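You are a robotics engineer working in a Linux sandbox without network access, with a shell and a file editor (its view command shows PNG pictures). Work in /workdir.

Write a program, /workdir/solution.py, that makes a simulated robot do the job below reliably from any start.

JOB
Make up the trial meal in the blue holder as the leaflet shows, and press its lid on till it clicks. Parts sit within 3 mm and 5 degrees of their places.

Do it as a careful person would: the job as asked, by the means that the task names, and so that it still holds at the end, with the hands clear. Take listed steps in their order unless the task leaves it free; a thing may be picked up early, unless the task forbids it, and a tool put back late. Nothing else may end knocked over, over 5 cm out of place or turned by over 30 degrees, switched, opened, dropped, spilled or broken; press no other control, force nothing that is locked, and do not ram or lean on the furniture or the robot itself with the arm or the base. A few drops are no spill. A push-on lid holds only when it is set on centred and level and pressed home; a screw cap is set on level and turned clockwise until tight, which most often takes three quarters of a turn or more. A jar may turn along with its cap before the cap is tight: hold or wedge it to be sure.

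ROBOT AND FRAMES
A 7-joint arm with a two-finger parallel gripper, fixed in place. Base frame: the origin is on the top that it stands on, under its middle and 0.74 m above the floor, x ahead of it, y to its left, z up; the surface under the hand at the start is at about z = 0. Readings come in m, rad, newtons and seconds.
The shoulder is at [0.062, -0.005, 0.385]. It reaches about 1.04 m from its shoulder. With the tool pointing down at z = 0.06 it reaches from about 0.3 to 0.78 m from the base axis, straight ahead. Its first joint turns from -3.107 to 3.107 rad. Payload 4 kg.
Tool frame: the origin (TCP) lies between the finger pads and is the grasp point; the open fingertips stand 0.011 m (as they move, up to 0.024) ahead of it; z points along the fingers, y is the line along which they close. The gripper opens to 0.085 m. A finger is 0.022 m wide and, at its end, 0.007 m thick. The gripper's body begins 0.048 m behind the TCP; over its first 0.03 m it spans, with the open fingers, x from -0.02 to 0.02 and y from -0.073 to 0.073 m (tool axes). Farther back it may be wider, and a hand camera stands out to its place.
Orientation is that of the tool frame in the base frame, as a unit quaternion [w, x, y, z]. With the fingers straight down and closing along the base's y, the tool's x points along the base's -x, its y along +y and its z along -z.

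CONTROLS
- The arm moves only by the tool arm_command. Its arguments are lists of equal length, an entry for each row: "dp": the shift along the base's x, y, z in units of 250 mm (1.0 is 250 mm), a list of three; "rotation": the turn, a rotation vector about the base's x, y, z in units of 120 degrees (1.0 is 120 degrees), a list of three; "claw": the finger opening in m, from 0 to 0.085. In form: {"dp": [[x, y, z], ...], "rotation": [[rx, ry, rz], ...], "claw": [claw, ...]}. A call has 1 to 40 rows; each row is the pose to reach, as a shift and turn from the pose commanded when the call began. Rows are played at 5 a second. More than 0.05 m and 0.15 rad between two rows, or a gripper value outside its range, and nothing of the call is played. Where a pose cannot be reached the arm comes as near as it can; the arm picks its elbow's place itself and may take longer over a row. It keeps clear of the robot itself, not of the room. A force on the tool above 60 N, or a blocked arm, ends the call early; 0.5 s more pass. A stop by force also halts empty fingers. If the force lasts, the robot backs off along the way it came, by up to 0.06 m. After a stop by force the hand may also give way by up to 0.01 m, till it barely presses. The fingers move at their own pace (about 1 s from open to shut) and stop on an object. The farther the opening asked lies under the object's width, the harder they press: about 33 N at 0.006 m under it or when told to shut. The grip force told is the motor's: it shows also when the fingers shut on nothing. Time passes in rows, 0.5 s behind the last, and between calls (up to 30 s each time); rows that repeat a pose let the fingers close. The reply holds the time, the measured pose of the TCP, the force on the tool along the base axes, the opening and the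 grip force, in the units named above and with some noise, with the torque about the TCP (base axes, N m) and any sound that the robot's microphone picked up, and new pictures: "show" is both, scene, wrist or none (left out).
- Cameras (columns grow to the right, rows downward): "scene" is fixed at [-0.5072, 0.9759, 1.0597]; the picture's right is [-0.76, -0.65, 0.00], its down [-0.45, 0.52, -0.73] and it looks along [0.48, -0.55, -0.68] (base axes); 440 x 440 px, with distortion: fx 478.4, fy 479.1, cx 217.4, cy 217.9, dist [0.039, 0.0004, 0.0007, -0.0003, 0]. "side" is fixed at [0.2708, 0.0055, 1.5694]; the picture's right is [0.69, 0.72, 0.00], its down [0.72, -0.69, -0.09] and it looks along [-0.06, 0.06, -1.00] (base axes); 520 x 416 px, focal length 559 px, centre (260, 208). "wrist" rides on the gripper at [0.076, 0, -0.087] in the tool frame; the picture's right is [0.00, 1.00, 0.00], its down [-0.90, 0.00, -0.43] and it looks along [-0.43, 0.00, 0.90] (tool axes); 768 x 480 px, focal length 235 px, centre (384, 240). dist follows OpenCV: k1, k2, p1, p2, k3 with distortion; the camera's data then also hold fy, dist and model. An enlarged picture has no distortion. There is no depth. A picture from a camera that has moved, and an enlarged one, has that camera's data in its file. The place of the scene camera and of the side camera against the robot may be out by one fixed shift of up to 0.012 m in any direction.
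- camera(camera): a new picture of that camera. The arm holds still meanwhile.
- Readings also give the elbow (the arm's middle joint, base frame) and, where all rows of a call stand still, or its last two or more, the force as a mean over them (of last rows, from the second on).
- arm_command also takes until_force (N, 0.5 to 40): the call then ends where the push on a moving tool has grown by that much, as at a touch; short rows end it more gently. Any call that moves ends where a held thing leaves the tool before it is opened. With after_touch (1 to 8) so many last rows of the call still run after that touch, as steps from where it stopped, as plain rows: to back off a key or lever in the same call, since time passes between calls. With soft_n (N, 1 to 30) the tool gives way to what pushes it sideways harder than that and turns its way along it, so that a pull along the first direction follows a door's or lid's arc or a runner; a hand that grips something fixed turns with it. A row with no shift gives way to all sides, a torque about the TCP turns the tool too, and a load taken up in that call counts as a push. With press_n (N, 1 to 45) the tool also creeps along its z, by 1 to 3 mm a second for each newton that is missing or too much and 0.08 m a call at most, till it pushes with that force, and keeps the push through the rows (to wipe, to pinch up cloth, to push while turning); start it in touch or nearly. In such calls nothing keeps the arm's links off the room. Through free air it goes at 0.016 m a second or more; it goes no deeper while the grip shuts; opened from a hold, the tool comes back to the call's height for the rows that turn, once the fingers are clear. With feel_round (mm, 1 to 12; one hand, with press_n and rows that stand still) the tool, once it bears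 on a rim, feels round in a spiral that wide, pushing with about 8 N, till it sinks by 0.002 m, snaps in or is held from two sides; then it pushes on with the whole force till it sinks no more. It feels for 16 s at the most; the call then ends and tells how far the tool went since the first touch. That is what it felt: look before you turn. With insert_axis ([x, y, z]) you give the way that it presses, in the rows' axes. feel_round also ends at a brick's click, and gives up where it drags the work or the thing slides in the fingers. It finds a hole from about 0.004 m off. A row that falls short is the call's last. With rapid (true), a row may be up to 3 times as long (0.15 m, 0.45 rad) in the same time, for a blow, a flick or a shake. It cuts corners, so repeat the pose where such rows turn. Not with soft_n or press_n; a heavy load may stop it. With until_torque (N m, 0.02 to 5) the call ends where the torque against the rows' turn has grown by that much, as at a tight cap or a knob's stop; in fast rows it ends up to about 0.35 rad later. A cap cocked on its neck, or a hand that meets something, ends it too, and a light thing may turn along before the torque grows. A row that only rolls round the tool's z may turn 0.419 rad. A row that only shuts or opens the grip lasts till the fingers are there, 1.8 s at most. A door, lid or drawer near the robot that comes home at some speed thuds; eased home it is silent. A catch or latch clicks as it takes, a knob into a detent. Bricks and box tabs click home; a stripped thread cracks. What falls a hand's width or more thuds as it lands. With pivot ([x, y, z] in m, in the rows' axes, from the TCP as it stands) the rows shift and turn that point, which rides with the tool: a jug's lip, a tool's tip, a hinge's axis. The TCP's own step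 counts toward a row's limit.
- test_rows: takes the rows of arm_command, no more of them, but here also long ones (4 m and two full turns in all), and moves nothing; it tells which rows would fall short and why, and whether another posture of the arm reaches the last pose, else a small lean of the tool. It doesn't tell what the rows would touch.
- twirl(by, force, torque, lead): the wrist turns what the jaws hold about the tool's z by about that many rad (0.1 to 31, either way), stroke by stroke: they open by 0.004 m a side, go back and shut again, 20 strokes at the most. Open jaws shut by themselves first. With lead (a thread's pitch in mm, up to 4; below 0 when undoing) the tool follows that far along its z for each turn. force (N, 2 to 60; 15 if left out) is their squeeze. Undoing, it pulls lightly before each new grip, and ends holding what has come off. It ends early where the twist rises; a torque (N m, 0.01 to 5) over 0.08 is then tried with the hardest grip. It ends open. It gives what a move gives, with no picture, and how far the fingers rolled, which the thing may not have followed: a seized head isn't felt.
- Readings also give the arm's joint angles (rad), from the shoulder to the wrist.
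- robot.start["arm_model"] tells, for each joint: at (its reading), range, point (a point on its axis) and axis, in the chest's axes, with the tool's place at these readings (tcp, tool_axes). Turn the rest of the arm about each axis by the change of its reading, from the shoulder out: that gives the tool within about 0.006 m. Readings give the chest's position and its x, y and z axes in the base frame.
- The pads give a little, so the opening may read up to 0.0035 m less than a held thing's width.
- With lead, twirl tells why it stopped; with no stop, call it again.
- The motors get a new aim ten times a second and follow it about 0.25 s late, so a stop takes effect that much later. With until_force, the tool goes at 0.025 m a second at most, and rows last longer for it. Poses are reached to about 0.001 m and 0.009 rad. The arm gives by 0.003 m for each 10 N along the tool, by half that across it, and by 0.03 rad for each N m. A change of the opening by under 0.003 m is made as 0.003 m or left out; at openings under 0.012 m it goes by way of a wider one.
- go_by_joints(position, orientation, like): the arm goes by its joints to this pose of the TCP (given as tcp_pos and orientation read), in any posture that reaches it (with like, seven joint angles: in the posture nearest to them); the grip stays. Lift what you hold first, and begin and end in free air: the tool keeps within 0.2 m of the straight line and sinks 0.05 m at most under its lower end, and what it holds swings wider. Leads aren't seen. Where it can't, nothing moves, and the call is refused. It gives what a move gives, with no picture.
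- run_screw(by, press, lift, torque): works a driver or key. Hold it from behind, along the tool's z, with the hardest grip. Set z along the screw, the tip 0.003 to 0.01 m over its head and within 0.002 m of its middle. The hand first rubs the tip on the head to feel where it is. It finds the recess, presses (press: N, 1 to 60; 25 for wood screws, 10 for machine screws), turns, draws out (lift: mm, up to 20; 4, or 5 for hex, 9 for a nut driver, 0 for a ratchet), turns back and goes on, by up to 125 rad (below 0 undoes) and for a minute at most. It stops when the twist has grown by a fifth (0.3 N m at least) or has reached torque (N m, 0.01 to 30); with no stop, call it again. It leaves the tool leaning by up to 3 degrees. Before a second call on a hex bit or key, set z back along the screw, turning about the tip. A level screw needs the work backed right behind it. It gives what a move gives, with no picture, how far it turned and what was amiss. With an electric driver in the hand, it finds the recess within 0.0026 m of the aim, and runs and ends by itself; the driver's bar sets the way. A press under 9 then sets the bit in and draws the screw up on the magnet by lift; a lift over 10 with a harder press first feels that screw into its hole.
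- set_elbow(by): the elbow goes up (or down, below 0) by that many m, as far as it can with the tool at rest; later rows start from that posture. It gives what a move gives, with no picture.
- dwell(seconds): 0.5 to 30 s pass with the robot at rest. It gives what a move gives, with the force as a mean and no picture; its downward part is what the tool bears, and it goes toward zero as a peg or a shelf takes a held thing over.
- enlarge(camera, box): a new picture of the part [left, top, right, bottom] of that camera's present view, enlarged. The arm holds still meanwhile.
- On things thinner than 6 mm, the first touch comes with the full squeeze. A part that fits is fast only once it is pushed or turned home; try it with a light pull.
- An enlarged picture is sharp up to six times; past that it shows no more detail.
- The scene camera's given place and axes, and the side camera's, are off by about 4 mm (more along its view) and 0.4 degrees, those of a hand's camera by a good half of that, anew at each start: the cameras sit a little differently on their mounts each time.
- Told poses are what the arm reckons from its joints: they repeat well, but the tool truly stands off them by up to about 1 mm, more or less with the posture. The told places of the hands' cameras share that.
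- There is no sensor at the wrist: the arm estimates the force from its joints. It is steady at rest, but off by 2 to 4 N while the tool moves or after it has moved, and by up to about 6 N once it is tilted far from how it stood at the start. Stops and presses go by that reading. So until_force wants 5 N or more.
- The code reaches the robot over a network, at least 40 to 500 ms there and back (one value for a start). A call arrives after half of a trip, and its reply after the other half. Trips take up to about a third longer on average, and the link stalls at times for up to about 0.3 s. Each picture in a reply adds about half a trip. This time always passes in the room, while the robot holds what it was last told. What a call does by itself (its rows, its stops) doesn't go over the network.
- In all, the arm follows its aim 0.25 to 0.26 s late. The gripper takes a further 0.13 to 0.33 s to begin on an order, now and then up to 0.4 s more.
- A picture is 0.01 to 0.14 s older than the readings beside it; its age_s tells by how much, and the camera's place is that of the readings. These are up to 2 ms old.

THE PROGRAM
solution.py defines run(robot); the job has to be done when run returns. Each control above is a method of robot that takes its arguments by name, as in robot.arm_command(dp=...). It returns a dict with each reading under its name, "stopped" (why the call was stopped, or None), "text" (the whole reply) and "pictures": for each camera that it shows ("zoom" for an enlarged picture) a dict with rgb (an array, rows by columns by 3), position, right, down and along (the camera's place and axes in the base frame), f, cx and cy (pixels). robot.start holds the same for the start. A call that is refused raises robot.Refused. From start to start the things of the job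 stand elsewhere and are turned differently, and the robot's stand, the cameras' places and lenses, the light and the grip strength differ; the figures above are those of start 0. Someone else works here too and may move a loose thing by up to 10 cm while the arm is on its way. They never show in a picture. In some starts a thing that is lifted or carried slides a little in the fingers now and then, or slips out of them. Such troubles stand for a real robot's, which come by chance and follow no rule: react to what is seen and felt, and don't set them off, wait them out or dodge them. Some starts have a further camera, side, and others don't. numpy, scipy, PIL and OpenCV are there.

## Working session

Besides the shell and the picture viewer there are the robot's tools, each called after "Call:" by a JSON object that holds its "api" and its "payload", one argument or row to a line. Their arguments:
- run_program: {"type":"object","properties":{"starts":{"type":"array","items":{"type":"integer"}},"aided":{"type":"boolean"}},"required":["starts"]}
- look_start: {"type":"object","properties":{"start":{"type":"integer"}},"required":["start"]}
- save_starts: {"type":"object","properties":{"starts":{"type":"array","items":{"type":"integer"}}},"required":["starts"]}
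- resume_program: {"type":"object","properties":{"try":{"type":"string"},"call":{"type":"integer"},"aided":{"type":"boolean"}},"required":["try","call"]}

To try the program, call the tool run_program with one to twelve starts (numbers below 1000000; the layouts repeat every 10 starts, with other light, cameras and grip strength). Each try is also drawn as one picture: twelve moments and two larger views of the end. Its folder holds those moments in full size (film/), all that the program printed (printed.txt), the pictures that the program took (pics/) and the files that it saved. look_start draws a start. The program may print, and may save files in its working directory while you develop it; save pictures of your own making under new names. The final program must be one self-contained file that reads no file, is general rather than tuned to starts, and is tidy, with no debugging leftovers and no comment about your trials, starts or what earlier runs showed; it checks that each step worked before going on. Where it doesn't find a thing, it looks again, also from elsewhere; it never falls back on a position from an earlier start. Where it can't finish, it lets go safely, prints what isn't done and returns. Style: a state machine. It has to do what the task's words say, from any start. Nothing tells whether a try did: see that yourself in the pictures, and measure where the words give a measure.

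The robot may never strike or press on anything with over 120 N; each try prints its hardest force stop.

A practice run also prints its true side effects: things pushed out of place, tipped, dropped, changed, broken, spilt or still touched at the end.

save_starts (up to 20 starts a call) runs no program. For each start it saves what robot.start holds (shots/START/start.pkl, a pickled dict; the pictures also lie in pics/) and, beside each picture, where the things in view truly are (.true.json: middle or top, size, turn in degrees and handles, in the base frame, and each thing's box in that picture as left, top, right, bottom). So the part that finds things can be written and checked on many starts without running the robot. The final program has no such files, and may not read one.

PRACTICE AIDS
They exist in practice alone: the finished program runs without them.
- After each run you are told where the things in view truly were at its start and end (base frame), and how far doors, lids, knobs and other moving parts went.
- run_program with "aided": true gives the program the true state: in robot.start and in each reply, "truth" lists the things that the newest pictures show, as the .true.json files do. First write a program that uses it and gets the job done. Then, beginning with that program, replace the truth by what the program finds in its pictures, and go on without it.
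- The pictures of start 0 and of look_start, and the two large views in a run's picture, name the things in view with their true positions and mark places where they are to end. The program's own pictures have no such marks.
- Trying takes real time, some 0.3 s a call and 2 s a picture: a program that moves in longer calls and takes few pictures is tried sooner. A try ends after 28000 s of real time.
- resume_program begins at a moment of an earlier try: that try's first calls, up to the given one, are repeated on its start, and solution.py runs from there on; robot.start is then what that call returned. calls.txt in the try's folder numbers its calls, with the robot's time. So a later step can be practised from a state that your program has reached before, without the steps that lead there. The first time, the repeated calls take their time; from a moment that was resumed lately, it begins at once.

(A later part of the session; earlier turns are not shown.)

```bash
cd /workdir; cat src/7_job.py
```

```text
# ------------------------------------------------------------------------------------ the job

CARRY_HEIGHT = 0.058    # of the underside of what is carried
HOVER_HEIGHT = 0.07     # of the empty fingertips between things
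TOLERANCE = 0.003
PUSH_BEYOND, RETAKE_BEYOND = 0.0017, 0.0026     # errors from which a piece is put right
SWEEP = ((60, -15), (25, -15), (-10, -15), (-45, -15), (-80, -15), (-120, -8),
         (-85, 3), (-35, 3), (15, 3), (50, 3), (80, -3))    # bearings and leans, in degrees
TRAY_GRIPS = [(0.003, 0.003, 0.009, side * np.pi / 2) for side in (1, -1)]      # a divider
LID_GRIPS = [(0.007, 0, 0.0125, 0), (-0.007, 0, 0.0125, np.pi)]                 # the handle
MOST_STEPS, MOST_TROUBLES, MOST_SEARCHES, MOST_TRIES = 400, 20, 4, 5


class Job:
    """A state machine: each state is a method that returns the next one, or None at the end."""

    def __init__(self, robot):
        self.robot, self.arm, self.camera = robot, Arm(robot), Camera(robot.start)
        self.scene = Scene()
        self.seated = self.closed = False
        self.piece = self.slot = self.spot = self.load = self.origin = self.overview = None
        self.searches, self.tries = 0, Counter()

    # ---- moving and looking

    def way_to(self, goal):
        arm = self.arm
        if arm.at[2] > 0.17 and abs(arm.reading["joint angles"][2]) > 0.6:
            arm.straighten()
        return route(arm.pose, goal, self.balls(), self.scene.solids())

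    def balls(self):
        balls = hand_balls(max(self.arm.reading["gripper_width"], self.arm.claw))
        return balls if self.load is None else np.r_[balls, self.load.balls()]

    def move(self, goal, exact=False):
        rows = self.way_to(goal)
        if rows is None:
            raise Trouble("there is no free way for the hand")
        self.arm.follow(rows, exact)
        if self.load is not None and not self.arm.holds:
            raise Trouble("the hand has lost what it held")

    def descend(self, goal):
        """Go straight down to a pose, feeling for anything in the way."""
        if self.arm.touch(goal):
            raise Trouble("the fingers met something on their way down")

    def let_go(self, width):
        self.arm.grip(width)
        self.load = None
        self.arm.rise(max(0.012, HOVER_HEIGHT + tip(width) - self.arm.at[2]))

    def enlarged(self, box):
        reply = self.robot.enlarge(camera="wrist", box=[int(edge) for edge in box])
        return View(reply["pictures"]["zoom"], self.camera)

    def picture(self, points):
        """An enlarged picture of the hand camera that holds these points."""
        pixels = camera_pixels(self.arm.pose, points)
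        return self.enlarged([*pixels.min(0).clip(0, CAMERA_SIZE - 24),
                              *pixels.max(0).clip(24, CAMERA_SIZE)])

    def look(self, points, eye):
        """Bring the camera as near to eye as it gets with the points in sight; take a picture."""
        for pose in itertools.islice(self.scene.viewpoints(points, eye, self.arm.pose, self.balls()), 5):
            rows = self.way_to(pose)
            if rows is not None:
                self.arm.follow(rows)
                return self.picture(points)
        raise Trouble("there is no place to look from")

    def sweep(self):
        """Pictures of the whole table from high above it."""
        views = []
        for bearing, lean in np.radians(SWEEP):
            eye = put((0.45, 0, 0.62), [SHOULDER[0], 0, 0, bearing])
            self.move(poses_with(CAMERA_AT, eye, [bearing], [lean])[0])
            views.append(self.enlarged([172, 0, 596, FINGER_ROW]))
        return views

    def refresh(self, views, centre, half):
        """Bring the list of loose food up to date round a place; returns what shows there."""
        scene = self.scene
        plan = Plan(views, np.r_[centre[:2], 0.024, 0], (half + 0.035,) * 2, 0.0015)
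        seen = [piece for piece in recognise(find_pieces(plan, close=True), scene.loose)
                if apart(piece.foot, centre) < half and not (self.seated and scene.in_holder(piece))]
        scene.loose = seen + [piece for piece in scene.loose if apart(piece.foot, centre) > half - 0.01
                              and all(apart(piece.foot, other.foot) > 0.02 for other in seen)]
        return seen

    def slide(self, view, stages, freedoms, usable, rough=0.0005):
        """How far the load has slid in the fingers (along x, along z, about y), as far as it shows."""
        def shape(values):
            return view.tcp + self.load.slid(*values * scale).points() @ view.tool_axes.T

        scale = np.array([1, 1, 10])[:freedoms]
        values, fit = fit_body([view], shape, np.zeros(freedoms), stages, rough, usable=usable,
                               prior=lambda values: values / 0.002)
        return values * scale * (fit > 0.4)

    # ---- states: getting to know the table

    def begin(self):
        """Find the holder and the leaflet behind it."""
        scene = self.scene
        self.arm.rise(0.42 - self.arm.at[2])
        views = self.sweep()
        self.camera.white = white_of(views)
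        plan = Plan(views, np.array([0.25, 0, 0.018, 0]), (0.55, 0.7), 0.003)
        holder = find_slab(plan, plan.map("blue") > 0.06, HOLDER)
        if holder is None:
            raise Trouble("the holder is not in sight")
        holder[3] += np.pi * (local(SHOULDER, holder)[1] > 0)
        scene.leaflet = find_leaflet(views, holder)
        if scene.leaflet is None:
            raise Trouble("the leaflet is not in sight")
        close = self.calibrate(holder)
        self.take_stock(views, close=False)
        self.refresh(close, scene.holder[:3], 0.1)
        return self.decide

    def calibrate(self, holder):
        """Find the holder exactly, and with it how the camera sits on the hand."""
        bearing, distance = polar(np.r_[holder, 0])[:2]
        views = []
        for roll in (1.5, -1.5, 0.0):
            self.move(unpolar([bearing, max(distance, 0.24), 0.2, roll, 0]))
            views.append(self.picture(put(HOLDER * [1.15, 1.2, 1], holder)))
        self.arm.grip(0.0)
        fingers = self.enlarged([320, 220, 448, 300])
        self.arm.grip(OPEN)
        holder, fit = fit_holder(views, fingers, holder)
        if fit < 0.5:
            self.camera.error = np.zeros(6)
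            raise Trouble("the holder does not show clearly")
        self.scene.holder = holder
        return views

    def take_stock(self, views, close):
        scene = self.scene
        scene.table, plan = (Plan(views, raised(scene.holder, height), WORK_AREA, 0.0025, scene.blinds())
                             for height in (0.005, 0.024))
        scene.mats, scene.lid = find_mats(scene.table), find_lid(scene.table)
        scene.loose = [piece for piece in recognise(find_pieces(plan, close), scene.loose)
                       if not (self.seated and scene.in_holder(piece))]
        if not self.seated:
            scene.tray = find_slab(plan, plan.map("dark") > 0.72, TRAY)
        return self.inspect if self.seated else self.decide

    def survey(self):
        """Look over the whole table again."""
        return self.take_stock(self.sweep(), close=False)

    def search(self):
        """Look over the table from close by, patch by patch."""
        views = []
        for column, u in enumerate(np.linspace(-0.54, 0.54, 7)):
            for v in np.array([-0.36, -0.18, 0, 0.18, 0.36])[::1 - column % 2 * 2]:
                centre = put((u, v, 0.012), self.scene.holder)
                with suppress(Trouble):
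                    if apart(centre, SHOULDER) > 0.12:
                        views.append(self.look(around(centre, 0.11), centre + UP * 0.28))
        return self.take_stock(views, close=True) if views else self.survey

    def seek(self, name):
        """The state that looks for a missing thing, by turns from afar and from close by."""
        self.searches += 1
        print(f"looking for the {name}")
        if self.searches > MOST_SEARCHES:
            return self.finish
        return self.survey if self.searches % 2 else self.search

    def decide(self):
        """Choose the next step, in the leaflet's order."""
        scene = self.scene
        self.piece = self.slot = None
        if not self.seated:
            self.piece = next(filter(scene.in_holder, scene.loose), None)
            return self.fetch_food if self.piece else self.fetch_tray
        for food in RECIPE:
            filling = sorted(enumerate(scene.filling(food)), key=lambda item: item[1][1] is None)
            for number, (self.slot, self.piece) in filling:
                step = self.put_right(number) if self.piece else self.choose_piece(food)
                if step:
                    self.tries[food, number] += 1
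                    return step
        self.piece = self.slot = None
        return self.fetch_lid

    def choose_piece(self, food):
        """Pieces that are awkward to reach go first, while the tray leaves the hand most room."""
        stock = [piece for piece in self.scene.loose if piece.may_be(food)]
        if not stock:
            return self.seek(food.name)
        self.piece = max(stock, key=lambda piece: (piece.food is food) - piece.failures
                         + 100 * min(piece.score, DOUBTFUL) + abs(apart(piece.foot, SHOULDER) - 0.45))
        self.piece.food = food
        return self.fetch_food

    def put_right(self, number):
        """The state that mends the place of the chosen piece in the tray, if one is called for."""
        scene, piece = self.scene, self.piece
        error = apart(piece.foot, self.slot)
        if error < PUSH_BEYOND or self.tries[piece.food, number] > MOST_TRIES:
            return None
        if scene.lies_flat(piece) and scene.push(piece, self.slot):
            return self.nudge
        if error > RETAKE_BEYOND and (not scene.lies_flat(piece) or scene.grasp(piece, self.slot, self.arm.pose)):
            return self.fetch_food
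        return None

    # ---- states: the tray

    def take_flat(self, body, place, grips, width, goals):
        """Take the tray or the lid, lift it and note what the hand holds."""
        arm = self.arm
        grasp = self.scene.grasp_flat(body, place, grips, width, goals)
        if grasp is None:
            raise Trouble("there is no room for the fingers")
        arm.grip(width + 0.024)
        self.move(raised(grasp, HOVER_HEIGHT - 0.012), exact=True)
        self.descend(grasp)
        if abs(arm.grip(0.0)[0] - width) > 0.003:
            raise Trouble("the fingers did not shut on it")
        self.load, self.origin, self.searches = Load.taken(body, place, arm.pose), place, 0

    def lower_flat(self, goal, height, stages, rough):
        """Lower the tray or the lid onto its goal; returns by how much it stopped above it."""
        arm = self.arm

        def beside_hand(view, points):
            return camera_pixels(arm.pose, points)[:, 1] < FINGER_ROW + 60

        self.move(raised(self.load.pose_for(goal), height), exact=True)
        view = self.picture(arm.at + self.load.points() * 1.1 @ arm.axes.T)
        slide = self.slide(view, stages, 3, beside_hand, rough)
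        if (np.abs(slide) > (0.0015, 0.003, 0.02)).any():
            self.load = self.load.slid(*slide)
            self.move(raised(self.load.pose_for(goal), height), exact=True)
        home = self.load.pose_for(goal)
        arm.follow(arm.line(raised(home, 0.022)), exact=True)
        arm.touch(raised(home, -0.005))
        return arm.tcp[2] - home[2]

    def fetch_tray(self):
        scene = self.scene
        if scene.tray is None:
            return self.seek("tray")
        view = self.look(put(TRAY * [1.2, 1.3, 1], scene.tray), scene.tray[:3] + UP * 0.27)
        tray, fit = fit_flat([view], TRAY, scene.tray, "dark", (0.015, 0.006, 0.002))
        if fit < 0.7:
            return self.seek("tray")
        scene.tray = tray_way_round([view], tray)
        self.take_flat(TRAY, scene.tray, TRAY_GRIPS, 0.004, [raised(scene.holder, HOLDER_FLOOR)])
        scene.tray = None
        self.arm.rise(0.05)
        return self.seat_tray

    def seat_tray(self):
        goal = raised(self.scene.holder, HOLDER_FLOOR)
        for _ in range(3):
            if self.lower_flat(goal, 0.04, [("dark", 0.008), ("colour", 0.003)], 0.0005) < 0.005:
                self.let_go(0.02)
                self.scene.tray, self.seated = goal, True
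                return self.inspect
            self.arm.rise(0.03)
        raise Trouble("the tray does not go into the holder")

    def inspect(self):
        """Look at the tray in the holder and at what lies in it."""
        scene = self.scene
        view = self.look(put(TRAY * [1.2, 1.3, 1], scene.tray), scene.tray[:3] + UP * 0.27)
        tray, fit = fit_flat([view], TRAY, scene.tray, "dark", (0.005, 0.002))
        if fit < 0.5 or apart(tray, scene.holder) > 0.004:
            self.seated = bool(scene.inside)
            raise Trouble("the tray does not sit in the holder")
        scene.inside = recognise(find_contents([view], tray), scene.inside)
        for piece in scene.inside:
            stages = [(piece.food.signal.replace("grain", "light"), 0.005), ("colour", 0.0025)]
            found = fit_piece([view], piece.food, piece.foot, tray[2] + TRAY_FLOOR, stages)
            piece.foot, piece.score = found.foot, found.score
        scene.tray, self.overview = tray, view
        return self.decide

    # ---- states: the food

    def plan_grasp(self):
        """Choose where the piece is to be let go, and how to take it for that."""
        scene, piece = self.scene, self.piece
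        if self.slot is None or np.any(piece.tilt):
            self.spot = scene.free_spot(piece.food.radius, piece)
        else:
            self.spot, _ = scene.landing(piece, self.slot)
        grasp = scene.grasp(piece, self.spot, self.arm.pose)
        if grasp is None:
            raise Trouble(f"there is no room for the fingers at a {piece.food.name}")
        return grasp

    def measure(self, views):
        """Find from two views what the chosen piece is, and just how it lies."""
        piece = self.piece
        if piece.food.signal == "red" and not piece.sure:
            piece.food = red_food(views, piece.foot)
        free = fit_piece(views, piece.food, piece.foot)
        levels = [HOLDER_FLOOR + TRAY_FLOOR * self.seated] if self.scene.in_holder(free) else [0, MAT_TOP]
        level = min(levels, key=lambda z: abs(z - free.foot[2]))
        found = fit_piece(views, piece.food, free.foot, level)
        askew = free if piece.food is MEATBALL else fit_tilted(views, piece.food, free.foot)
        if askew.score > found.score + 0.15 or abs(level - free.foot[2]) > 0.005:
            found = askew if np.hypot(*askew.tilt) > 0.15 else free
        if found.score < 0.4:
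            raise Trouble(f"a {piece.food.name} does not show clearly")
        piece.foot, piece.tilt, piece.sure = found.foot, found.tilt, True

    def fetch_food(self):
        """Look at the chosen piece from two places, and take it."""
        arm, scene, piece, food = self.arm, self.scene, self.piece, self.piece.food
        first, known = self.overview, piece in scene.inside and scene.lies_flat(piece)
        if piece in scene.loose:
            first = self.look(around(piece.middle, 0.045), piece.foot + UP * 0.2)
            seen = [other for other in self.refresh([first], piece.foot, 0.06) if other.may_be(food)]
            if not seen:
                return self.seek(food.name) if piece.score > DOUBTFUL and self.seated else self.decide
            piece = self.piece = min(seen, key=lambda other: apart(other.foot, piece.foot))
            piece.food, piece.foot = food, fit_piece([first], food, piece.foot, 0.005).foot
        grasp, arm.claw = self.plan_grasp()
        for _ in range(3):
            hover = raised(grasp, max(0.04, HOVER_HEIGHT + tip(arm.claw) - grasp[2]))
            self.move(hover)
            if not known:
                self.measure([first, self.picture(around(piece.middle, food.radius + 0.012))])
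            if piece.food is not food:
                return self.decide
            grasp, arm.claw = self.plan_grasp()
            if np.abs(wrap(grasp[3:] - hover[3:])).max() < 0.3:
                break
        self.move(raised(grasp, food.height + 0.005 if piece in scene.loose else 0.035), exact=True)
        self.descend(grasp)
        if not arm.hold(food.width, food.squeeze):
            raise Trouble(f"the fingers did not shut on a {food.name}")
        for pieces in (scene.loose, scene.inside):
            pieces[:] = [other for other in pieces if other is not piece]
        self.load = Load.taken(body_of(food, 0 * UP, piece.tilt), np.r_[piece.foot, 0], arm.pose)
        self.load.foot[1] = self.searches = 0
        arm.rise(max(0.02, CARRY_HEIGHT - piece.foot[2]))
        return self.put_aside if self.slot is None or np.any(piece.tilt) else self.place_food

    def carry_food(self, spot):
        """Bring the piece over a spot; returns the pose at which to let it go, and its cost."""
        release, cost = self.scene.release(self.piece, self.load, spot)
        if not np.isfinite(cost):
            raise Trouble("there is no room to let go")
        foot = release[:3] + hand_axes(release) @ self.load.foot
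        self.move(raised(release, max(0.012, CARRY_HEIGHT - foot[2])), exact=True)
        return release

    def place_food(self):
        """Put the piece into the tray, unless it sits so badly in the fingers that it is taken anew."""
        arm, scene, food = self.arm, self.scene, self.piece.food
        if not scene.has_room(Piece(food, self.spot), self.spot, 0.005):
            raise Trouble("its place in the tray is taken")
        release = self.carry_food(self.spot)
        middle = arm.at + arm.axes @ self.load.foot + UP * food.height / 2
        slide = self.slide(self.picture(around(middle, food.radius + 0.016)), stages_for(food), 1,
                           lambda view, points: np.abs((points - view.tcp) @ view.tool_axes[:, 1])
                           < 0.75 * food.radius)[0]
        if abs(slide) > 0.0022:
            return self.put_aside
        self.load = self.load.slid(slide / 2)
        release[:3] -= hand_axes(release)[:, 0] * slide / 2
        arm.touch(release)
        self.let_go(2 * food.radius + LET_GO)
        scene.inside.append(Piece(food, self.spot, sure=True))
        return self.inspect

    def put_aside(self):
        """Set down on the table whatever the hand holds."""
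        arm, scene, piece = self.arm, self.scene, self.piece
        if piece is None:
            home = self.load.pose_for(self.origin)
            self.move(raised(home, 0.05))
            arm.touch(raised(home, -0.005))
            self.let_go(0.045)
            return self.survey
        spot = scene.free_spot(piece.food.radius)
        arm.touch(self.carry_food(spot))
        self.let_go(2 * piece.food.radius + 0.012)
        scene.loose.append(Piece(piece.food, spot, sure=True))
        return self.inspect if self.seated else self.decide

    def nudge(self):
        """Push the chosen piece to its slot."""
        arm = self.arm
        first, last, width = self.scene.push(self.piece, self.slot)
        arm.grip(width)
        self.move(raised(first, HOVER_HEIGHT + tip(width) - first[2]))
        arm.follow(arm.line(raised(first, 0.03)), exact=True)
        self.descend(first)
        arm.touch(last, step=0.003)
        self.piece.foot = self.slot
        arm.follow(arm.line(last + (first - last) * 0.0015 / apart(first, last)))
        self.let_go(width)
        return self.inspect

    # ---- states: the lid

    def fetch_lid(self):
        scene = self.scene
        if not all(scene.lies_flat(piece) for piece in scene.inside):
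            return self.finish
        if scene.lid is None:
            return self.seek("lid")
        points = put(LID_RIM * [1.2, 1.3, 1], scene.lid)
        views = [self.look(points, put((u, 0, 0.27), scene.lid)) for u in (0.06, -0.06)]
        lid, fit = fit_flat(views, LID_RIM, scene.lid, "line", (0.012, 0.006), 0.0008)
        if fit < 0.5:
            return self.seek("lid")
        scene.lid = lid
        goals = [raised(scene.tray, LID_SEAT) + [0, 0, 0, yaw] for yaw in (0, np.pi)]
        self.take_flat(LID_RIM, lid, LID_GRIPS, 0.022, goals)
        scene.lid = None
        self.arm.rise(0.06)
        return self.press_lid

    def press_lid(self):
        arm, scene = self.arm, self.scene
        goals = [raised(scene.tray, LID_SEAT) + [0, 0, 0, yaw] for yaw in (0, np.pi)]
        goal = min(goals, key=lambda goal: strain(self.load.pose_for(goal))
                   + 9 * ~reachable(self.load.pose_for(goal)))
        for force in (20, 25, 30):
            if self.lower_flat(goal, 0.045, [("line", 0.008), ("line", 0.005)], 0.0008) < 0.006:
                arm.touch(raised(arm.pose, -0.015), force, 0.002)
                if arm.clicked:
                    self.let_go(0.045)
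                    scene.lid = goal
                    return self.check_lid
            arm.rise(0.03)
        raise Trouble("the lid does not click")

    def check_lid(self):
        scene = self.scene
        view = self.look(put(LID_RIM * [1.2, 1.3, 1], scene.lid), scene.lid[:3] + UP * 0.25)
        lid, fit = fit_flat([view], LID_RIM, scene.lid, "line", (0.006, 0.004), 0.0008)
        self.closed = True
        return self.finish

    # ---- states: trouble, and the end

    def recover(self):
        """Get the hand clear and empty, and look at the table anew."""
        arm = self.arm
        if self.load is not None and arm.holds:
            arm.play(arm.line(raised(arm.pose, 0.02)))
            return self.put_aside
        self.load = None
        if self.piece:
            self.piece.failures += 1
        if arm.reading["grip_force"] > 1:
            arm.grip(min(arm.reading["gripper_width"] + 0.006, OPEN))
        arm.play(arm.line(raised(arm.pose, max(0.01, 0.12 - arm.at[2]))))
        return self.begin if self.scene.holder is None else self.survey

    def finish(self):
        """Let go of anything held, and tell what is not done."""
        arm = self.arm
        if self.load is not None and arm.holds:
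            with suppress(Trouble):
                arm.touch(raised(arm.pose, 0.015 - arm.at[2]))
            arm.grip(min(arm.reading["gripper_width"] + 0.01, OPEN))
        arm.play(arm.line(raised(arm.pose, max(0.0, 0.16 - arm.at[2]))))
        undone = ["the tray is not in the holder"] * (not self.seated)
        for food in RECIPE * self.seated:
            for slot, piece in self.scene.filling(food):
                if piece is None:
                    undone.append(f"a {food.name} is missing")
                elif apart(piece.foot, slot) > TOLERANCE:
                    undone.append(f"a {food.name} lies {1000 * apart(piece.foot, slot):.1f} mm off its place")
        undone += ["the lid is not on"] * (not self.closed)
        print("Not done: " + "; ".join(undone) if undone else "The meal is made up and its lid is on.")


def run(robot):
    job = Job(robot)
    state, troubles, steps = job.begin, 0, 0
    while state is not None:
        steps += 1
        if troubles >= MOST_TROUBLES or steps > MOST_STEPS:
            state = job.finish
        try:
            state = state()
        except (Trouble, robot.Refused) as trouble:
            print(f"{state.__name__}: {trouble}")
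            if state == job.finish:
                return
            state, troubles = job.recover, troubles + 1
```

```bash
cd /workdir; cat src/3_vision.py src/4_find.py
```

```text
# ------------------------------------------------------------------------------------- vision

CAMERA_AT = np.array([0.0757, 0.0, -0.087])
CAMERA_AXES = np.array([[0, 1, 0], [-0.9027, 0, -0.4302], [-0.4302, 0, 0.9027]])
CAMERA_FOCAL, CAMERA_SIZE = 235.2, np.array([768, 480])
FINGERTIPS = np.array([0.0096, 0.0, 0.0237])    # front edge of the shut fingers, in tool axes
FINGER_ROW = 265    # the fingers show only below this row of the hand camera's picture


class Camera:
    """What is known of the hand camera: its error of mounting and its colour cast."""

    def __init__(self, start):
        told = np.array(start["pictures"]["wrist"]["position"])
        self.shift = told - start["tcp_pos"] - rotation_of(start) @ CAMERA_AT
        self.error = np.zeros(6)
        self.white = np.ones(3, np.float32)


class View:
    """A picture of the hand camera, with the means to go between it and the room."""

    def __init__(self, picture, camera):
        self.camera, self.rgb = camera, picture["rgb"].astype(np.float32)
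        self.focal, self.centre = picture["f"], np.array([picture["cx"], picture["cy"]])
        self.told_axes = Rotation.from_matrix(
            [picture["right"], picture["down"], picture["along"]]).as_matrix()
        self.told_eye = np.array(picture["position"]) - camera.shift
        self.tool_axes = self.told_axes.T @ CAMERA_AXES
        self.tcp = self.told_eye - self.tool_axes @ CAMERA_AT
        self.signals = {}

    @property
    def eye(self):
        return self.told_eye + self.camera.error[:3] @ self.told_axes

    @property
    def axes(self):
        return Rotation.from_rotvec(self.camera.error[3:]).as_matrix() @ self.told_axes

    def pixels(self, points):
        ahead = (points - self.eye) @ self.axes.T
        return self.centre + self.focal * ahead[..., :2] / ahead[..., 2:].clip(1e-3)

    def signal(self, name):
        """A picture in which one kind of surface is high, whatever the light."""
        if name not in self.signals:
            white = self.camera.white
            balanced = np.minimum(self.rgb / white, 250 / white.max())
            r, g, b = cv2.split(cv2.GaussianBlur(balanced, (0, 0), 0.8))
            total = r + g + b + 30
            self.signals[name] = {
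                "red": lambda: ((r - np.maximum(g, b)) - (g - b).clip(0) / 4).clip(0) / total,
                "green": lambda: (g - np.maximum(r, b)).clip(0) / total,
                "blue": lambda: np.minimum(b - g, 2 * (g - r)).clip(0) / total,
                "cream": lambda: 3 * ((np.minimum(r, g) - b) / total).clip(-0.01, 0.03),
                "tint": lambda: (np.maximum(np.maximum(r, g), b) * 3 + 30) / total - 1,
                "light": lambda: np.log(np.minimum(np.minimum(r, g), b) + 20),
                "line": lambda: np.log(total),
                "grain": lambda: grain_of(np.log(total + 30)),
                "colour": lambda: np.log(cv2.merge([r, g, b]) + 20),
                "dark": lambda: 1 - np.maximum(np.maximum(r, g), b).clip(45) / 255,
            }[name]()
        return self.signals[name]

    def read(self, name, pixels):
        """A signal at these pixels; NaN outside the picture."""
        at = (pixels - 0.5).clip(-9, 9999).astype(np.float32).reshape(-1, pixels.shape[-2], 2)
        values = cv2.remap(self.signal(name), at, None, cv2.INTER_LINEAR,
                           borderMode=cv2.BORDER_CONSTANT, borderValue=(np.nan,) * 3)
        return values.reshape(pixels.shape[:-1] + values.shape[2:])

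    def sample(self, name, points):
        return self.read(name, self.pixels(points))


class Outline:
    """The edge points found in a view near the silhouette of a convex body."""

    def __init__(self, view, body, signal, reach, usable=None):
        self.view = view
        self.scale = view.focal / ((body.mean(0) - view.eye) @ view.axes[2])
        seen = view.pixels(body)
        hull = cv2.convexHull(seen.astype(np.float32), returnPoints=False)[:, 0]
        lengths = np.linalg.norm(seen[np.roll(hull, -1)] - seen[hull], axis=1)
        stations = (np.arange(120) + 0.5) / 120 * lengths.sum()
        side = np.searchsorted(lengths.cumsum(), stations)
        share = 1 - (lengths.cumsum()[side] - stations) / lengths[side]
        self.first, self.second = hull[side], np.roll(hull, -1)[side]
        points = body[self.first] + share[:, None] * (body[self.second] - body[self.first])
        along, outward = self.directions(seen)

        steps = np.linspace(-reach, reach, 49) * self.scale
        band = np.linspace(-0.5, 0.5, 5) * min(lengths.sum() / 120, 0.005 * self.scale)
        comb = (view.pixels(points)[:, None, None] + band[:, None, None] * along[:, None, None]
                + steps[:, None] * outward[:, None, None])
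        profile = np.atleast_3d(view.read(signal, comb).mean(1))
        keep = np.isfinite(profile).all((1, 2)) & (True if usable is None else usable(view, points))
        millimetre = 0.001 * self.scale / (steps[1] - steps[0])
        fall = -ndimage.gaussian_filter1d(np.nan_to_num(profile), max(1.0, 0.4 * millimetre),
                                          axis=1, order=1, mode="nearest")
        fall = (np.abs(fall) if signal == "colour" else fall).sum(2)
        if signal == "line":    # clear plastic shows as a band that may be light or dark
            fall = ndimage.gaussian_filter1d(np.sqrt(np.abs(fall)), 2 * millimetre, mode="constant")
        rows, peak = np.arange(len(fall)), fall.argmax(1).clip(1, len(steps) - 2)
        before, at, after = (fall[rows, peak + k] for k in (-1, 0, 1))
        fine = (0.5 * (before - after) / np.minimum(before - 2 * at + after, -1e-9)).clip(-1, 1)
        found = comb[rows, 2, peak] + (fine * (steps[1] - steps[0]))[:, None] * outward
        self.sought = keep.sum()
        keep &= at > 0.2 * np.median(at[keep] if keep.any() else at).clip(1e-5)
        self.found, self.first, self.second = found[keep], self.first[keep], self.second[keep]

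    def directions(self, seen):
        along = seen[self.second] - seen[self.first]
        along /= np.linalg.norm(along, axis=1, keepdims=True) + 1e-9
        return along, np.stack([along[:, 1], -along[:, 0]], 1)

    def misfit(self, body):
        """How far outside the body's silhouette each edge point lies."""
        seen = self.view.pixels(body)
        return ((self.found - seen[self.first]) * self.directions(seen)[1]).sum(1) / self.scale


def fit_body(views, shape, guess, stages, rough=0.0005, prior=None, usable=None):
    """Fit the parameters of shape(parameters) to its silhouettes in the views.

    Each stage seeks the edges anew, in a signal and within a reach.  prior(parameters) may give further
    misfits, in standard deviations.  Returns the parameters and, for the worst view, the share
    of the silhouette that lies on edges.
    """
    values = np.array(guess, float)

    def misfits(trial):
        body = shape(trial)
        return np.concatenate([outline.misfit(body) / rough for outline in outlines]
                              + [prior(trial) if prior else [], (trial - guess) / 0.02])

    for signal, reach in stages:
        outlines = [Outline(view, shape(values), signal, reach, usable) for view in views]
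        count = sum(len(outline.found) for outline in outlines)
        if count < 15:
            return values, 0.0
        for tolerance in np.geomspace(max(1.0, reach / rough), 1.0, 6):
            now = misfits(values)
            slopes = np.array([misfits(values + step) - now
                               for step in np.eye(len(values)) * 1e-5]).T / 1e-5
            weights = np.ones(len(now))
            weights[:count] = 1 / (1 + (now[:count] / (2 * tolerance)) ** 2)
            values = values - np.linalg.lstsq(slopes * weights[:, None], now * weights)[0]
    body = shape(values)
    return values, min((np.abs(outline.misfit(body)) < 2.5 * rough).sum() / max(outline.sought, 15)
                       for outline in outlines)


class Plan:
    """Views laid on one level grid, as a map of a part of the table."""

    def __init__(self, views, place, half, cell, blinds=()):
        u, v = (np.arange(-h, h + cell / 2, cell) for h in half)
        self.points = put(np.stack(np.broadcast_arrays(u, v[:, None], 0.0), -1), place)
        self.views, self.place, self.half, self.cell = views, place, np.array(half), cell
        self.pixels = []
        for view in views:
            pixels = view.pixels(self.points)
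            for blind in blinds:
                shadow = self.cells(view.eye + (blind - view.eye) * (
                    (view.eye[2] - place[2]) / (view.eye[2] - blind[:, 2:]).clip(0.02)))
                mask = np.zeros(pixels.shape[:2], np.uint8)
                cv2.fillConvexPoly(mask, cv2.convexHull(shadow.astype(np.int32)), 1)
                pixels[mask > 0] = -9
            self.pixels.append(pixels)

    def cells(self, points):
        return (local(points, self.place)[..., :2] + self.half) / self.cell

    def layers(self, name):
        return np.array([view.read(name, pixels) for view, pixels in zip(self.views, self.pixels)])

    def map(self, name):
        return median(self.layers(name))

    def spots(self, layer, radius):
        """How much a disc at each cell stands over nearly all of its surroundings."""
        size = radius / self.cell
        smooth = ndimage.uniform_filter(np.nan_to_num(layer), max(1, round(size / 3)))
        smooth[np.isnan(layer)] = np.nan

        def round_about(distance, count):
            shifts = rings((distance, 0), count=count)
            return np.sort([cv2.warpAffine(smooth, np.array([[1, 0, x], [0, 1, y]]),
                                           smooth.shape[::-1], flags=cv2.INTER_NEAREST,
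                                           borderValue=np.nan) for x, y, _ in shifts], axis=0)

        inside, outside = round_about(0.6 * size, 8), round_about(1.55 * size, 12)
        return inside[1:].mean(0) * 0.5 + inside[1] * 0.5 - outside[8]


def grain_of(picture):
    """High where a picture is covered with thin dark lines, as rice is from close by."""
    lines = cv2.morphologyEx(picture, cv2.MORPH_BLACKHAT, np.ones((5, 5)))
    lines = cv2.GaussianBlur(lines.clip(0, 0.06), (0, 0), 2).clip(0.006, 0.022)
    for operation, size in ((cv2.MORPH_CLOSE, 15), (cv2.MORPH_OPEN, 21)):
        lines = cv2.morphologyEx(lines, operation,
                                 cv2.getStructuringElement(cv2.MORPH_ELLIPSE, (size, size)))
    return 8 * (lines - 0.006)


def median(layers):
    """Median over the first axis that passes over NaN, and is NaN where all are."""
    ordered, count = np.sort(layers, axis=0), np.isfinite(layers).sum(0, keepdims=True)
    middle = [np.take_along_axis(ordered, k.clip(0), 0)[0] for k in ((count - 1) // 2, count // 2)]
    return (middle[0] + middle[1]) / 2


def rotation_of(reading):
    return Rotation.from_quat(np.roll(reading["orientation"], -1)).as_matrix()


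# ------------------------------------------------------------------------------ finding things

def white_of(views):
    """The camera's colour cast, from the nearly grey surfaces in the views."""
    rgb = np.concatenate([view.rgb[::6, ::6].reshape(-1, 3) for view in views])
    rgb = rgb[(rgb.min(1) > 50) & (rgb.max(1) < 235) & (rgb.min(1) > 0.7 * rgb.max(1))]
    return np.median(rgb / rgb.mean(1, keepdims=True), axis=0)


def find_slab(plan, mask, body):
    """Place of the patch of the mask that is most like the body seen from above, or None."""
    mask = cv2.morphologyEx(mask.astype(np.uint8), cv2.MORPH_OPEN, np.ones((3, 3)))
    count, labels, stats, _ = cv2.connectedComponentsWithStats(mask)
    size, best = 2 * body[:, :2].max(0), (0.07, None)
    for label in range(1, count):
        if stats[label, cv2.CC_STAT_AREA] * plan.cell ** 2 > 0.4 * size.prod():
            cells = plan.points[labels == label][:, :2].astype(np.float32)
            (x, y), (a, b), degrees = cv2.minAreaRect(cells)
            miss = np.abs([max(a, b), min(a, b)] - size).sum()
            if miss < best[0]:
                best = (miss, np.array([x, y, 0, np.radians(degrees + 90 * (b > a))]))
    return best[1]


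def fit_flat(views, body, place, signal, reaches, rough=0.0005, usable=None):
    """Refine x, y and yaw of a level thing; returns its place and how well it fits."""
    def place_at(values):
        return np.array([values[0], values[1], place[2], values[2] * 10])

    values, fit = fit_body(views, lambda trial: put(body, place_at(trial)),
                           [place[0], place[1], place[3] / 10],
                           [(signal, reach) for reach in reaches], rough, usable=usable)
    return place_at(values), fit


def find_fingertips(view):
    """The pixel at which the slit between the shut fingers meets their front edge."""
    picture = cv2.GaussianBlur(np.log(view.rgb + 20), (0, 0), 1.5)
    x, y = view.pixels(view.tcp + view.tool_axes @ FINGERTIPS).astype(int)
    pad = int(0.04 * view.focal)
    slit = np.median(picture[y + 2 * pad:y + 3 * pad, x - 2 * pad:x + 2 * pad].sum(2), axis=0)
    x += ndimage.gaussian_filter1d(slit, pad / 8, order=2, mode="nearest").argmax() - 2 * pad
    steps = np.abs(np.diff(picture[y - 2 * pad:y + 2 * pad, x - pad:x + pad], axis=0)).sum(2)
    return np.array([x + 0.5, y + np.percentile(steps, 25, axis=1).argmax() - 2 * pad + 1])


def fit_holder(views, fingers, place):
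    """The holder's place and how well it fits; sets the camera's error of mounting with it."""
    camera, seen = fingers.camera, find_fingertips(fingers)

    def shape(values):
        camera.error = values[3:] * [1, 1, 1, 2, 2, 2]
        return put(HOLDER, [values[0], values[1], 0, values[2] * 10])

    def prior(values):
        tips = fingers.pixels(fingers.tcp + fingers.tool_axes @ FINGERTIPS)
        return np.r_[values[3:] / 0.0025, 3 * (tips - seen)]

    values, fit = fit_body(views, shape, np.r_[place[:2], place[3] / 10, np.zeros(6)],
                           [("blue", reach) for reach in (0.018, 0.008, 0.003, 0.002)], prior=prior)
    return np.array([values[0], values[1], 0, values[2] * 10]), fit


def leaflet_face(place, margin=0.0):
    """Corners of the leaflet's board, whose place is the middle of its lower edge."""
    slope = np.array([0, np.sin(LEAFLET_LEAN), np.cos(LEAFLET_LEAN)])
    side = np.array([LEAFLET_WIDTH / 2 + margin, 0, 0])
    return put([i * side + k * slope for i in (-1, 1)
                for k in (-margin, LEAFLET_LENGTH + margin)], place)


def find_leaflet(views, holder):
    """Place of the leaning board behind the holder, from its print seen in stereo, or None."""
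    plan = Plan(views, np.r_[put((0, 0.33, 0.13), holder), holder[3]], (0.45, 0.3), 0.0012)
    sift, marks = cv2.SIFT_create(), []
    for view, layer in zip(views, plan.layers("line")):
        keys, looks = sift.detectAndCompute(np.nan_to_num(np.exp(layer) / 3.2).astype(np.uint8), None)
        if len(keys) > 1:
            columns, rows = np.round([key.pt for key in keys]).astype(int).T
            marks.append((view.eye, plan.points[rows, columns] - view.eye, looks))
    cloud = [np.empty((0, 3))]
    for (eye_a, rays_a, looks_a), (eye_b, rays_b, looks_b) in itertools.combinations(marks, 2):
        pairs = [(m.queryIdx, m.trainIdx) for m, n in cv2.BFMatcher().knnMatch(looks_a, looks_b, 2)
                 if m.distance < 0.85 * n.distance]
        if pairs:
            a, b = rays_a[np.array(pairs)[:, 0]], rays_b[np.array(pairs)[:, 1]]
            normal = np.cross(a, b)
            square = (normal ** 2).sum(1) + 1e-12
            met = eye_a + a * ((np.cross(eye_b - eye_a, b) * normal).sum(1) / square)[:, None]
            gap = np.abs(normal @ (eye_b - eye_a)) / np.sqrt(square)
            cloud.append(met[(gap < 0.004) & (met[:, 2] > 0.02) & (met[:, 2] < 0.28)])
    cloud, support, place = np.concatenate(cloud), 11, None
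    for yaw in holder[3] + np.radians(np.arange(-45, 46)):
        u, v, z = (cloud @ turn(yaw)).T
        v = v - z * np.tan(LEAFLET_LEAN)
        together = np.abs(v - v[:, None]) < 0.005
        if together.sum(1).max(initial=0) > support:
            on_board = together[together.sum(1).argmax()]
            support = on_board.sum()
            middle = np.percentile(u[on_board], [6, 94]).mean()
            place = np.r_[turn(yaw) @ [middle, np.median(v[on_board]), 0], yaw]
    if place is None:
        return None
    # The board's side edges lie where its white falls off to the table on both sides.
    offsets = np.arange(-0.12, 0.12, 0.002)
    heights = np.linspace(0.01, 0.12, 12)[:, None] * [0, np.tan(LEAFLET_LEAN), 1]

    def strip(u):
        points = put(heights + (offsets + u)[:, None, None] * [1, 0, 0], place)
        return np.array([view.sample("light", points) for view in views])

    steps = [median(np.moveaxis(strip(side * (LEAFLET_WIDTH / 2 - 0.004))
                                - strip(side * (LEAFLET_WIDTH / 2 + 0.004)), 1, -1
                                ).reshape(-1, len(offsets))) for side in (-1, 1)]
    match = ndimage.gaussian_filter1d(np.nan_to_num(steps).clip(-0.2, 0.2).sum(0), 1)
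    return np.r_[put((offsets[match.argmax()], 0, 0), place), place[3]]


def tray_way_round(views, place):
    """The tray's place with its yaw turned so that the dividers lie where they show."""
    def edges(yaw):
        total = 0.0
        for (u0, u1), (v0, v1) in DIVIDERS[1:]:
            lengthwise = u1 - u0 > v1 - v0
            along = np.linspace(-0.035, 0.035, 30)[:, None, None] * [lengthwise, not lengthwise, 0]
            across = np.linspace(-0.004, 0.004, 17)[:, None] * [not lengthwise, lengthwise, 0]
            points = put(along + across + [(u0 + u1) / 2, (v0 + v1) / 2, DIVIDER_TOP - 0.001],
                         np.r_[place[:3], yaw])
            for view in views:
                total += np.nansum(np.abs(median(np.diff(view.sample("line", points)))))
        return total

    return np.r_[place[:3], max(place[3], wrap(place[3] + np.pi), key=edges)]


def plain_table(plan):
    return (plan.map("tint") < 0.15) & (plan.map("dark") < 0.8)


def find_lid(plan):
    """Place of the faint rectangle of the lid's rim on the plain parts of a plan, or None."""
    layers, plain = plan.layers("line"), plain_table(plan)
    half, best = (LID[:, :2].max(0) - 0.001) / plan.cell, (0.0, None)
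    slopes = [np.gradient(layers, axis=axis) for axis in (2, 1)]
    tensor = np.dstack([np.nan_to_num(median(a * b / (slopes[0] ** 2 + slopes[1] ** 2 + 2e-4)))
                        for a, b in itertools.combinations_with_replacement(slopes, 2)])
    tensor = cv2.GaussianBlur(tensor, (0, 0), 0.002 / plan.cell)
    side = int(np.hypot(*plain.shape))
    stack = np.dstack([tensor[..., 0] - tensor[..., 2], 2 * tensor[..., 1], plain]).astype(np.float32)
    for yaw in np.radians(np.arange(0, 180, 2.0)):
        back = np.c_[turn(yaw)[:2, :2], plan.half / plan.cell - turn(yaw)[:2, :2].sum(1) * side / 2]
        turned = cv2.warpAffine(stack, back, (side, side), flags=cv2.WARP_INVERSE_MAP + 1)
        crosswise = turned[..., 0] * np.float32(np.cos(2 * yaw)) + turned[..., 1] * np.float32(np.sin(2 * yaw))
        length, width = (1.9 * half).astype(int)
        ends, sides = cv2.blur(crosswise, (1, width)), cv2.blur(-crosswise, (length, 1))
        four = [np.roll(ends, round(k * half[0]), 1) for k in (-1, 1)] \
            + [np.roll(sides, round(k * half[1]), 0) for k in (-1, 1)]
        score = np.prod(np.clip(four, 0.003, None), axis=0) ** 0.25
        score *= cv2.blur(turned[..., 2], (length, width)) > 0.8
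        row, column = np.unravel_index(score.argmax(), score.shape)
        if score.max() > best[0]:
            centre = (back @ [column, row, 1]) * plan.cell - plan.half
            best = (score.max(), np.r_[put(np.r_[centre, 0], plan.place)[:2], 0, plan.place[3] + yaw])
    return best[1]


def find_mats(plan):
    """The strongly coloured boards that parts lie on, as obstacles."""
    coloured = (plan.map("tint") > 0.25) & ~(plan.map("blue") > 0.06)
    coloured = cv2.morphologyEx(coloured.astype(np.uint8), cv2.MORPH_CLOSE, np.ones((3, 3)))
    wider_than_food = np.ones((round(0.04 / plan.cell),) * 2)
    count, labels, stats, _ = cv2.connectedComponentsWithStats(
        cv2.morphologyEx(coloured, cv2.MORPH_OPEN, wider_than_food))
    mats = []
    for label in range(1, count):
        (x, y), (a, b), degrees = cv2.minAreaRect(plan.points[labels == label][:, :2].astype(np.float32))
        if 0.09 < min(a, b) and max(a, b) < 0.32:
            mats.append(Solid((x, y, 0), (a / 2, b / 2, MAT_TOP + 0.001),
                              turn(np.radians(degrees)), 0.003))
    return mats


def peaks_of(plan, scores, least):
    """Pieces at the peaks of each food's map of scores, the plainest first."""
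    peaks, pieces = [], []
    for food, score in scores.items():
        score = cv2.GaussianBlur(np.nan_to_num(score), (0, 0), 0.002 / plan.cell)
        highest = ndimage.maximum_filter(score, round(food.radius / plan.cell))
        peaks += [Piece(food, plan.points[row, column] * [1, 1, 0], score[row, column])
                  for row, column in np.argwhere((score == highest) & (score > least))]
    for peak in sorted(peaks, key=lambda peak: -peak.score):
        if all(apart(peak.foot, other.foot) > 0.7 * (peak.food.radius + other.food.radius)
               for other in pieces):
            pieces.append(peak)
            if peak.food is MEATBALL and redness(plan.views, peak.foot + UP * plan.place[2]) > 0.345:
                peak.food = GRAVY
    return pieces


def redness(views, point):
    """How strong the colour round a point is; gravy's is stronger than meat's."""
    ring = rings((0.004, 0), (0.008, 0), (0.011, 0), count=12) + point
    r, g, b = np.concatenate([np.exp(view.sample("colour", ring)) - 20 for view in views]).T
    return np.nanpercentile(np.r_[(r - b) / (r + g + b + 1), 0], 90)


def find_pieces(plan, close):
    """The portions of food that lie on the table.  From afar, rice shows only as a pale spot."""
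    scores = {food: plan.spots(plan.map(food.signal), food.radius)
              for food in (MEATBALL, PEAS) + (RICE,) * close}
    pieces = peaks_of(plan, scores, 0.03)
    if not close:
        pale = peaks_of(plan, {RICE: plan.spots(plan.map("cream"), 0.9 * RICE.radius)}, 0.015)
        pieces += [hint for hint in pale if all(apart(hint.foot, p.foot) > 0.03 for p in pieces)]
    return pieces


def find_contents(views, tray):
    """The portions of food that lie in the tray, close as they may be to one another."""
    plan = Plan(views, raised(tray, 0.022), np.add(TRAY_INSIDE, 0.012), 0.001)
    red, green = plan.map("red") > 0.06, plan.map("green") > 0.02
    pale = (plan.map("grain") > 0.03) & (plan.map("dark") < 0.7) & ~red & ~green
    scores = {}
    for food, mask in ((MEATBALL, red), (PEAS, green), (RICE, pale)):
        disc = cv2.getStructuringElement(cv2.MORPH_ELLIPSE, (round(2 * food.radius / plan.cell) | 1,) * 2)
        scores[food] = cv2.filter2D(mask * 1.0, -1, disc / disc.sum(), borderType=cv2.BORDER_CONSTANT)
    return [piece for piece in peaks_of(plan, scores, 0.65)
            if (np.abs(local(piece.foot, tray)[:2]) < TRAY_INSIDE).all()]


def recognise(pieces, known):
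    """The pieces, with what is known of those that lay in the same places before."""
    for piece, old in itertools.product(pieces, known):
        if apart(old.foot, piece.foot) < 0.012 and old.food.signal == piece.food.signal:
            piece.food, piece.sure, piece.failures = old.food, old.sure, old.failures
    return pieces


def body_of(food, foot, tilt=(0, 0)):
    middle = UP * food.height / 2
    return Rotation.from_rotvec([*tilt, 0]).apply(food.body - middle) + middle + foot


def stages_for(food):
    return [(food.signal, 0.009), (food.signal, 0.004), ("colour", 0.002)]


def fit_piece(views, food, foot, level=None, stages=None):
    """An upright portion fitted to its silhouettes, on a level or, with none given, at any height."""
    fixed = [] if level is None else [level]
    values, fit = fit_body(views, lambda free: food.body + np.r_[free, fixed],
                           foot[:3 - len(fixed)], stages or stages_for(food))
    return Piece(food, np.r_[values, fixed], fit)


def fit_tilted(views, food, foot):
    """The best fit of a portion that lies askew, as on the edge of a mat."""
    pieces = []
    for tilt in rings((0.4, 0), count=6)[:, :2] / 50:
        values, fit = fit_body(views, lambda free: body_of(food, free[:3], free[3:] * 50),
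                               np.r_[foot, tilt], stages_for(food),
                               prior=lambda free: (free[3:] - tilt) / 0.004)
        pieces.append(Piece(food, values[:3], fit, tuple(values[3:] * 50)))
    return max(pieces, key=lambda piece: piece.score)


def red_food(views, foot):
    """Whether a red portion has the shape and colour of a meatball or of a gravy pellet."""
    ball, pellet = fit_piece(views, MEATBALL, foot), fit_tilted(views, GRAVY, foot)
    brown = 3 * (0.36 - redness(views, ball.middle))
    return MEATBALL if ball.score + brown > pellet.score - 0.06 else GRAVY
```

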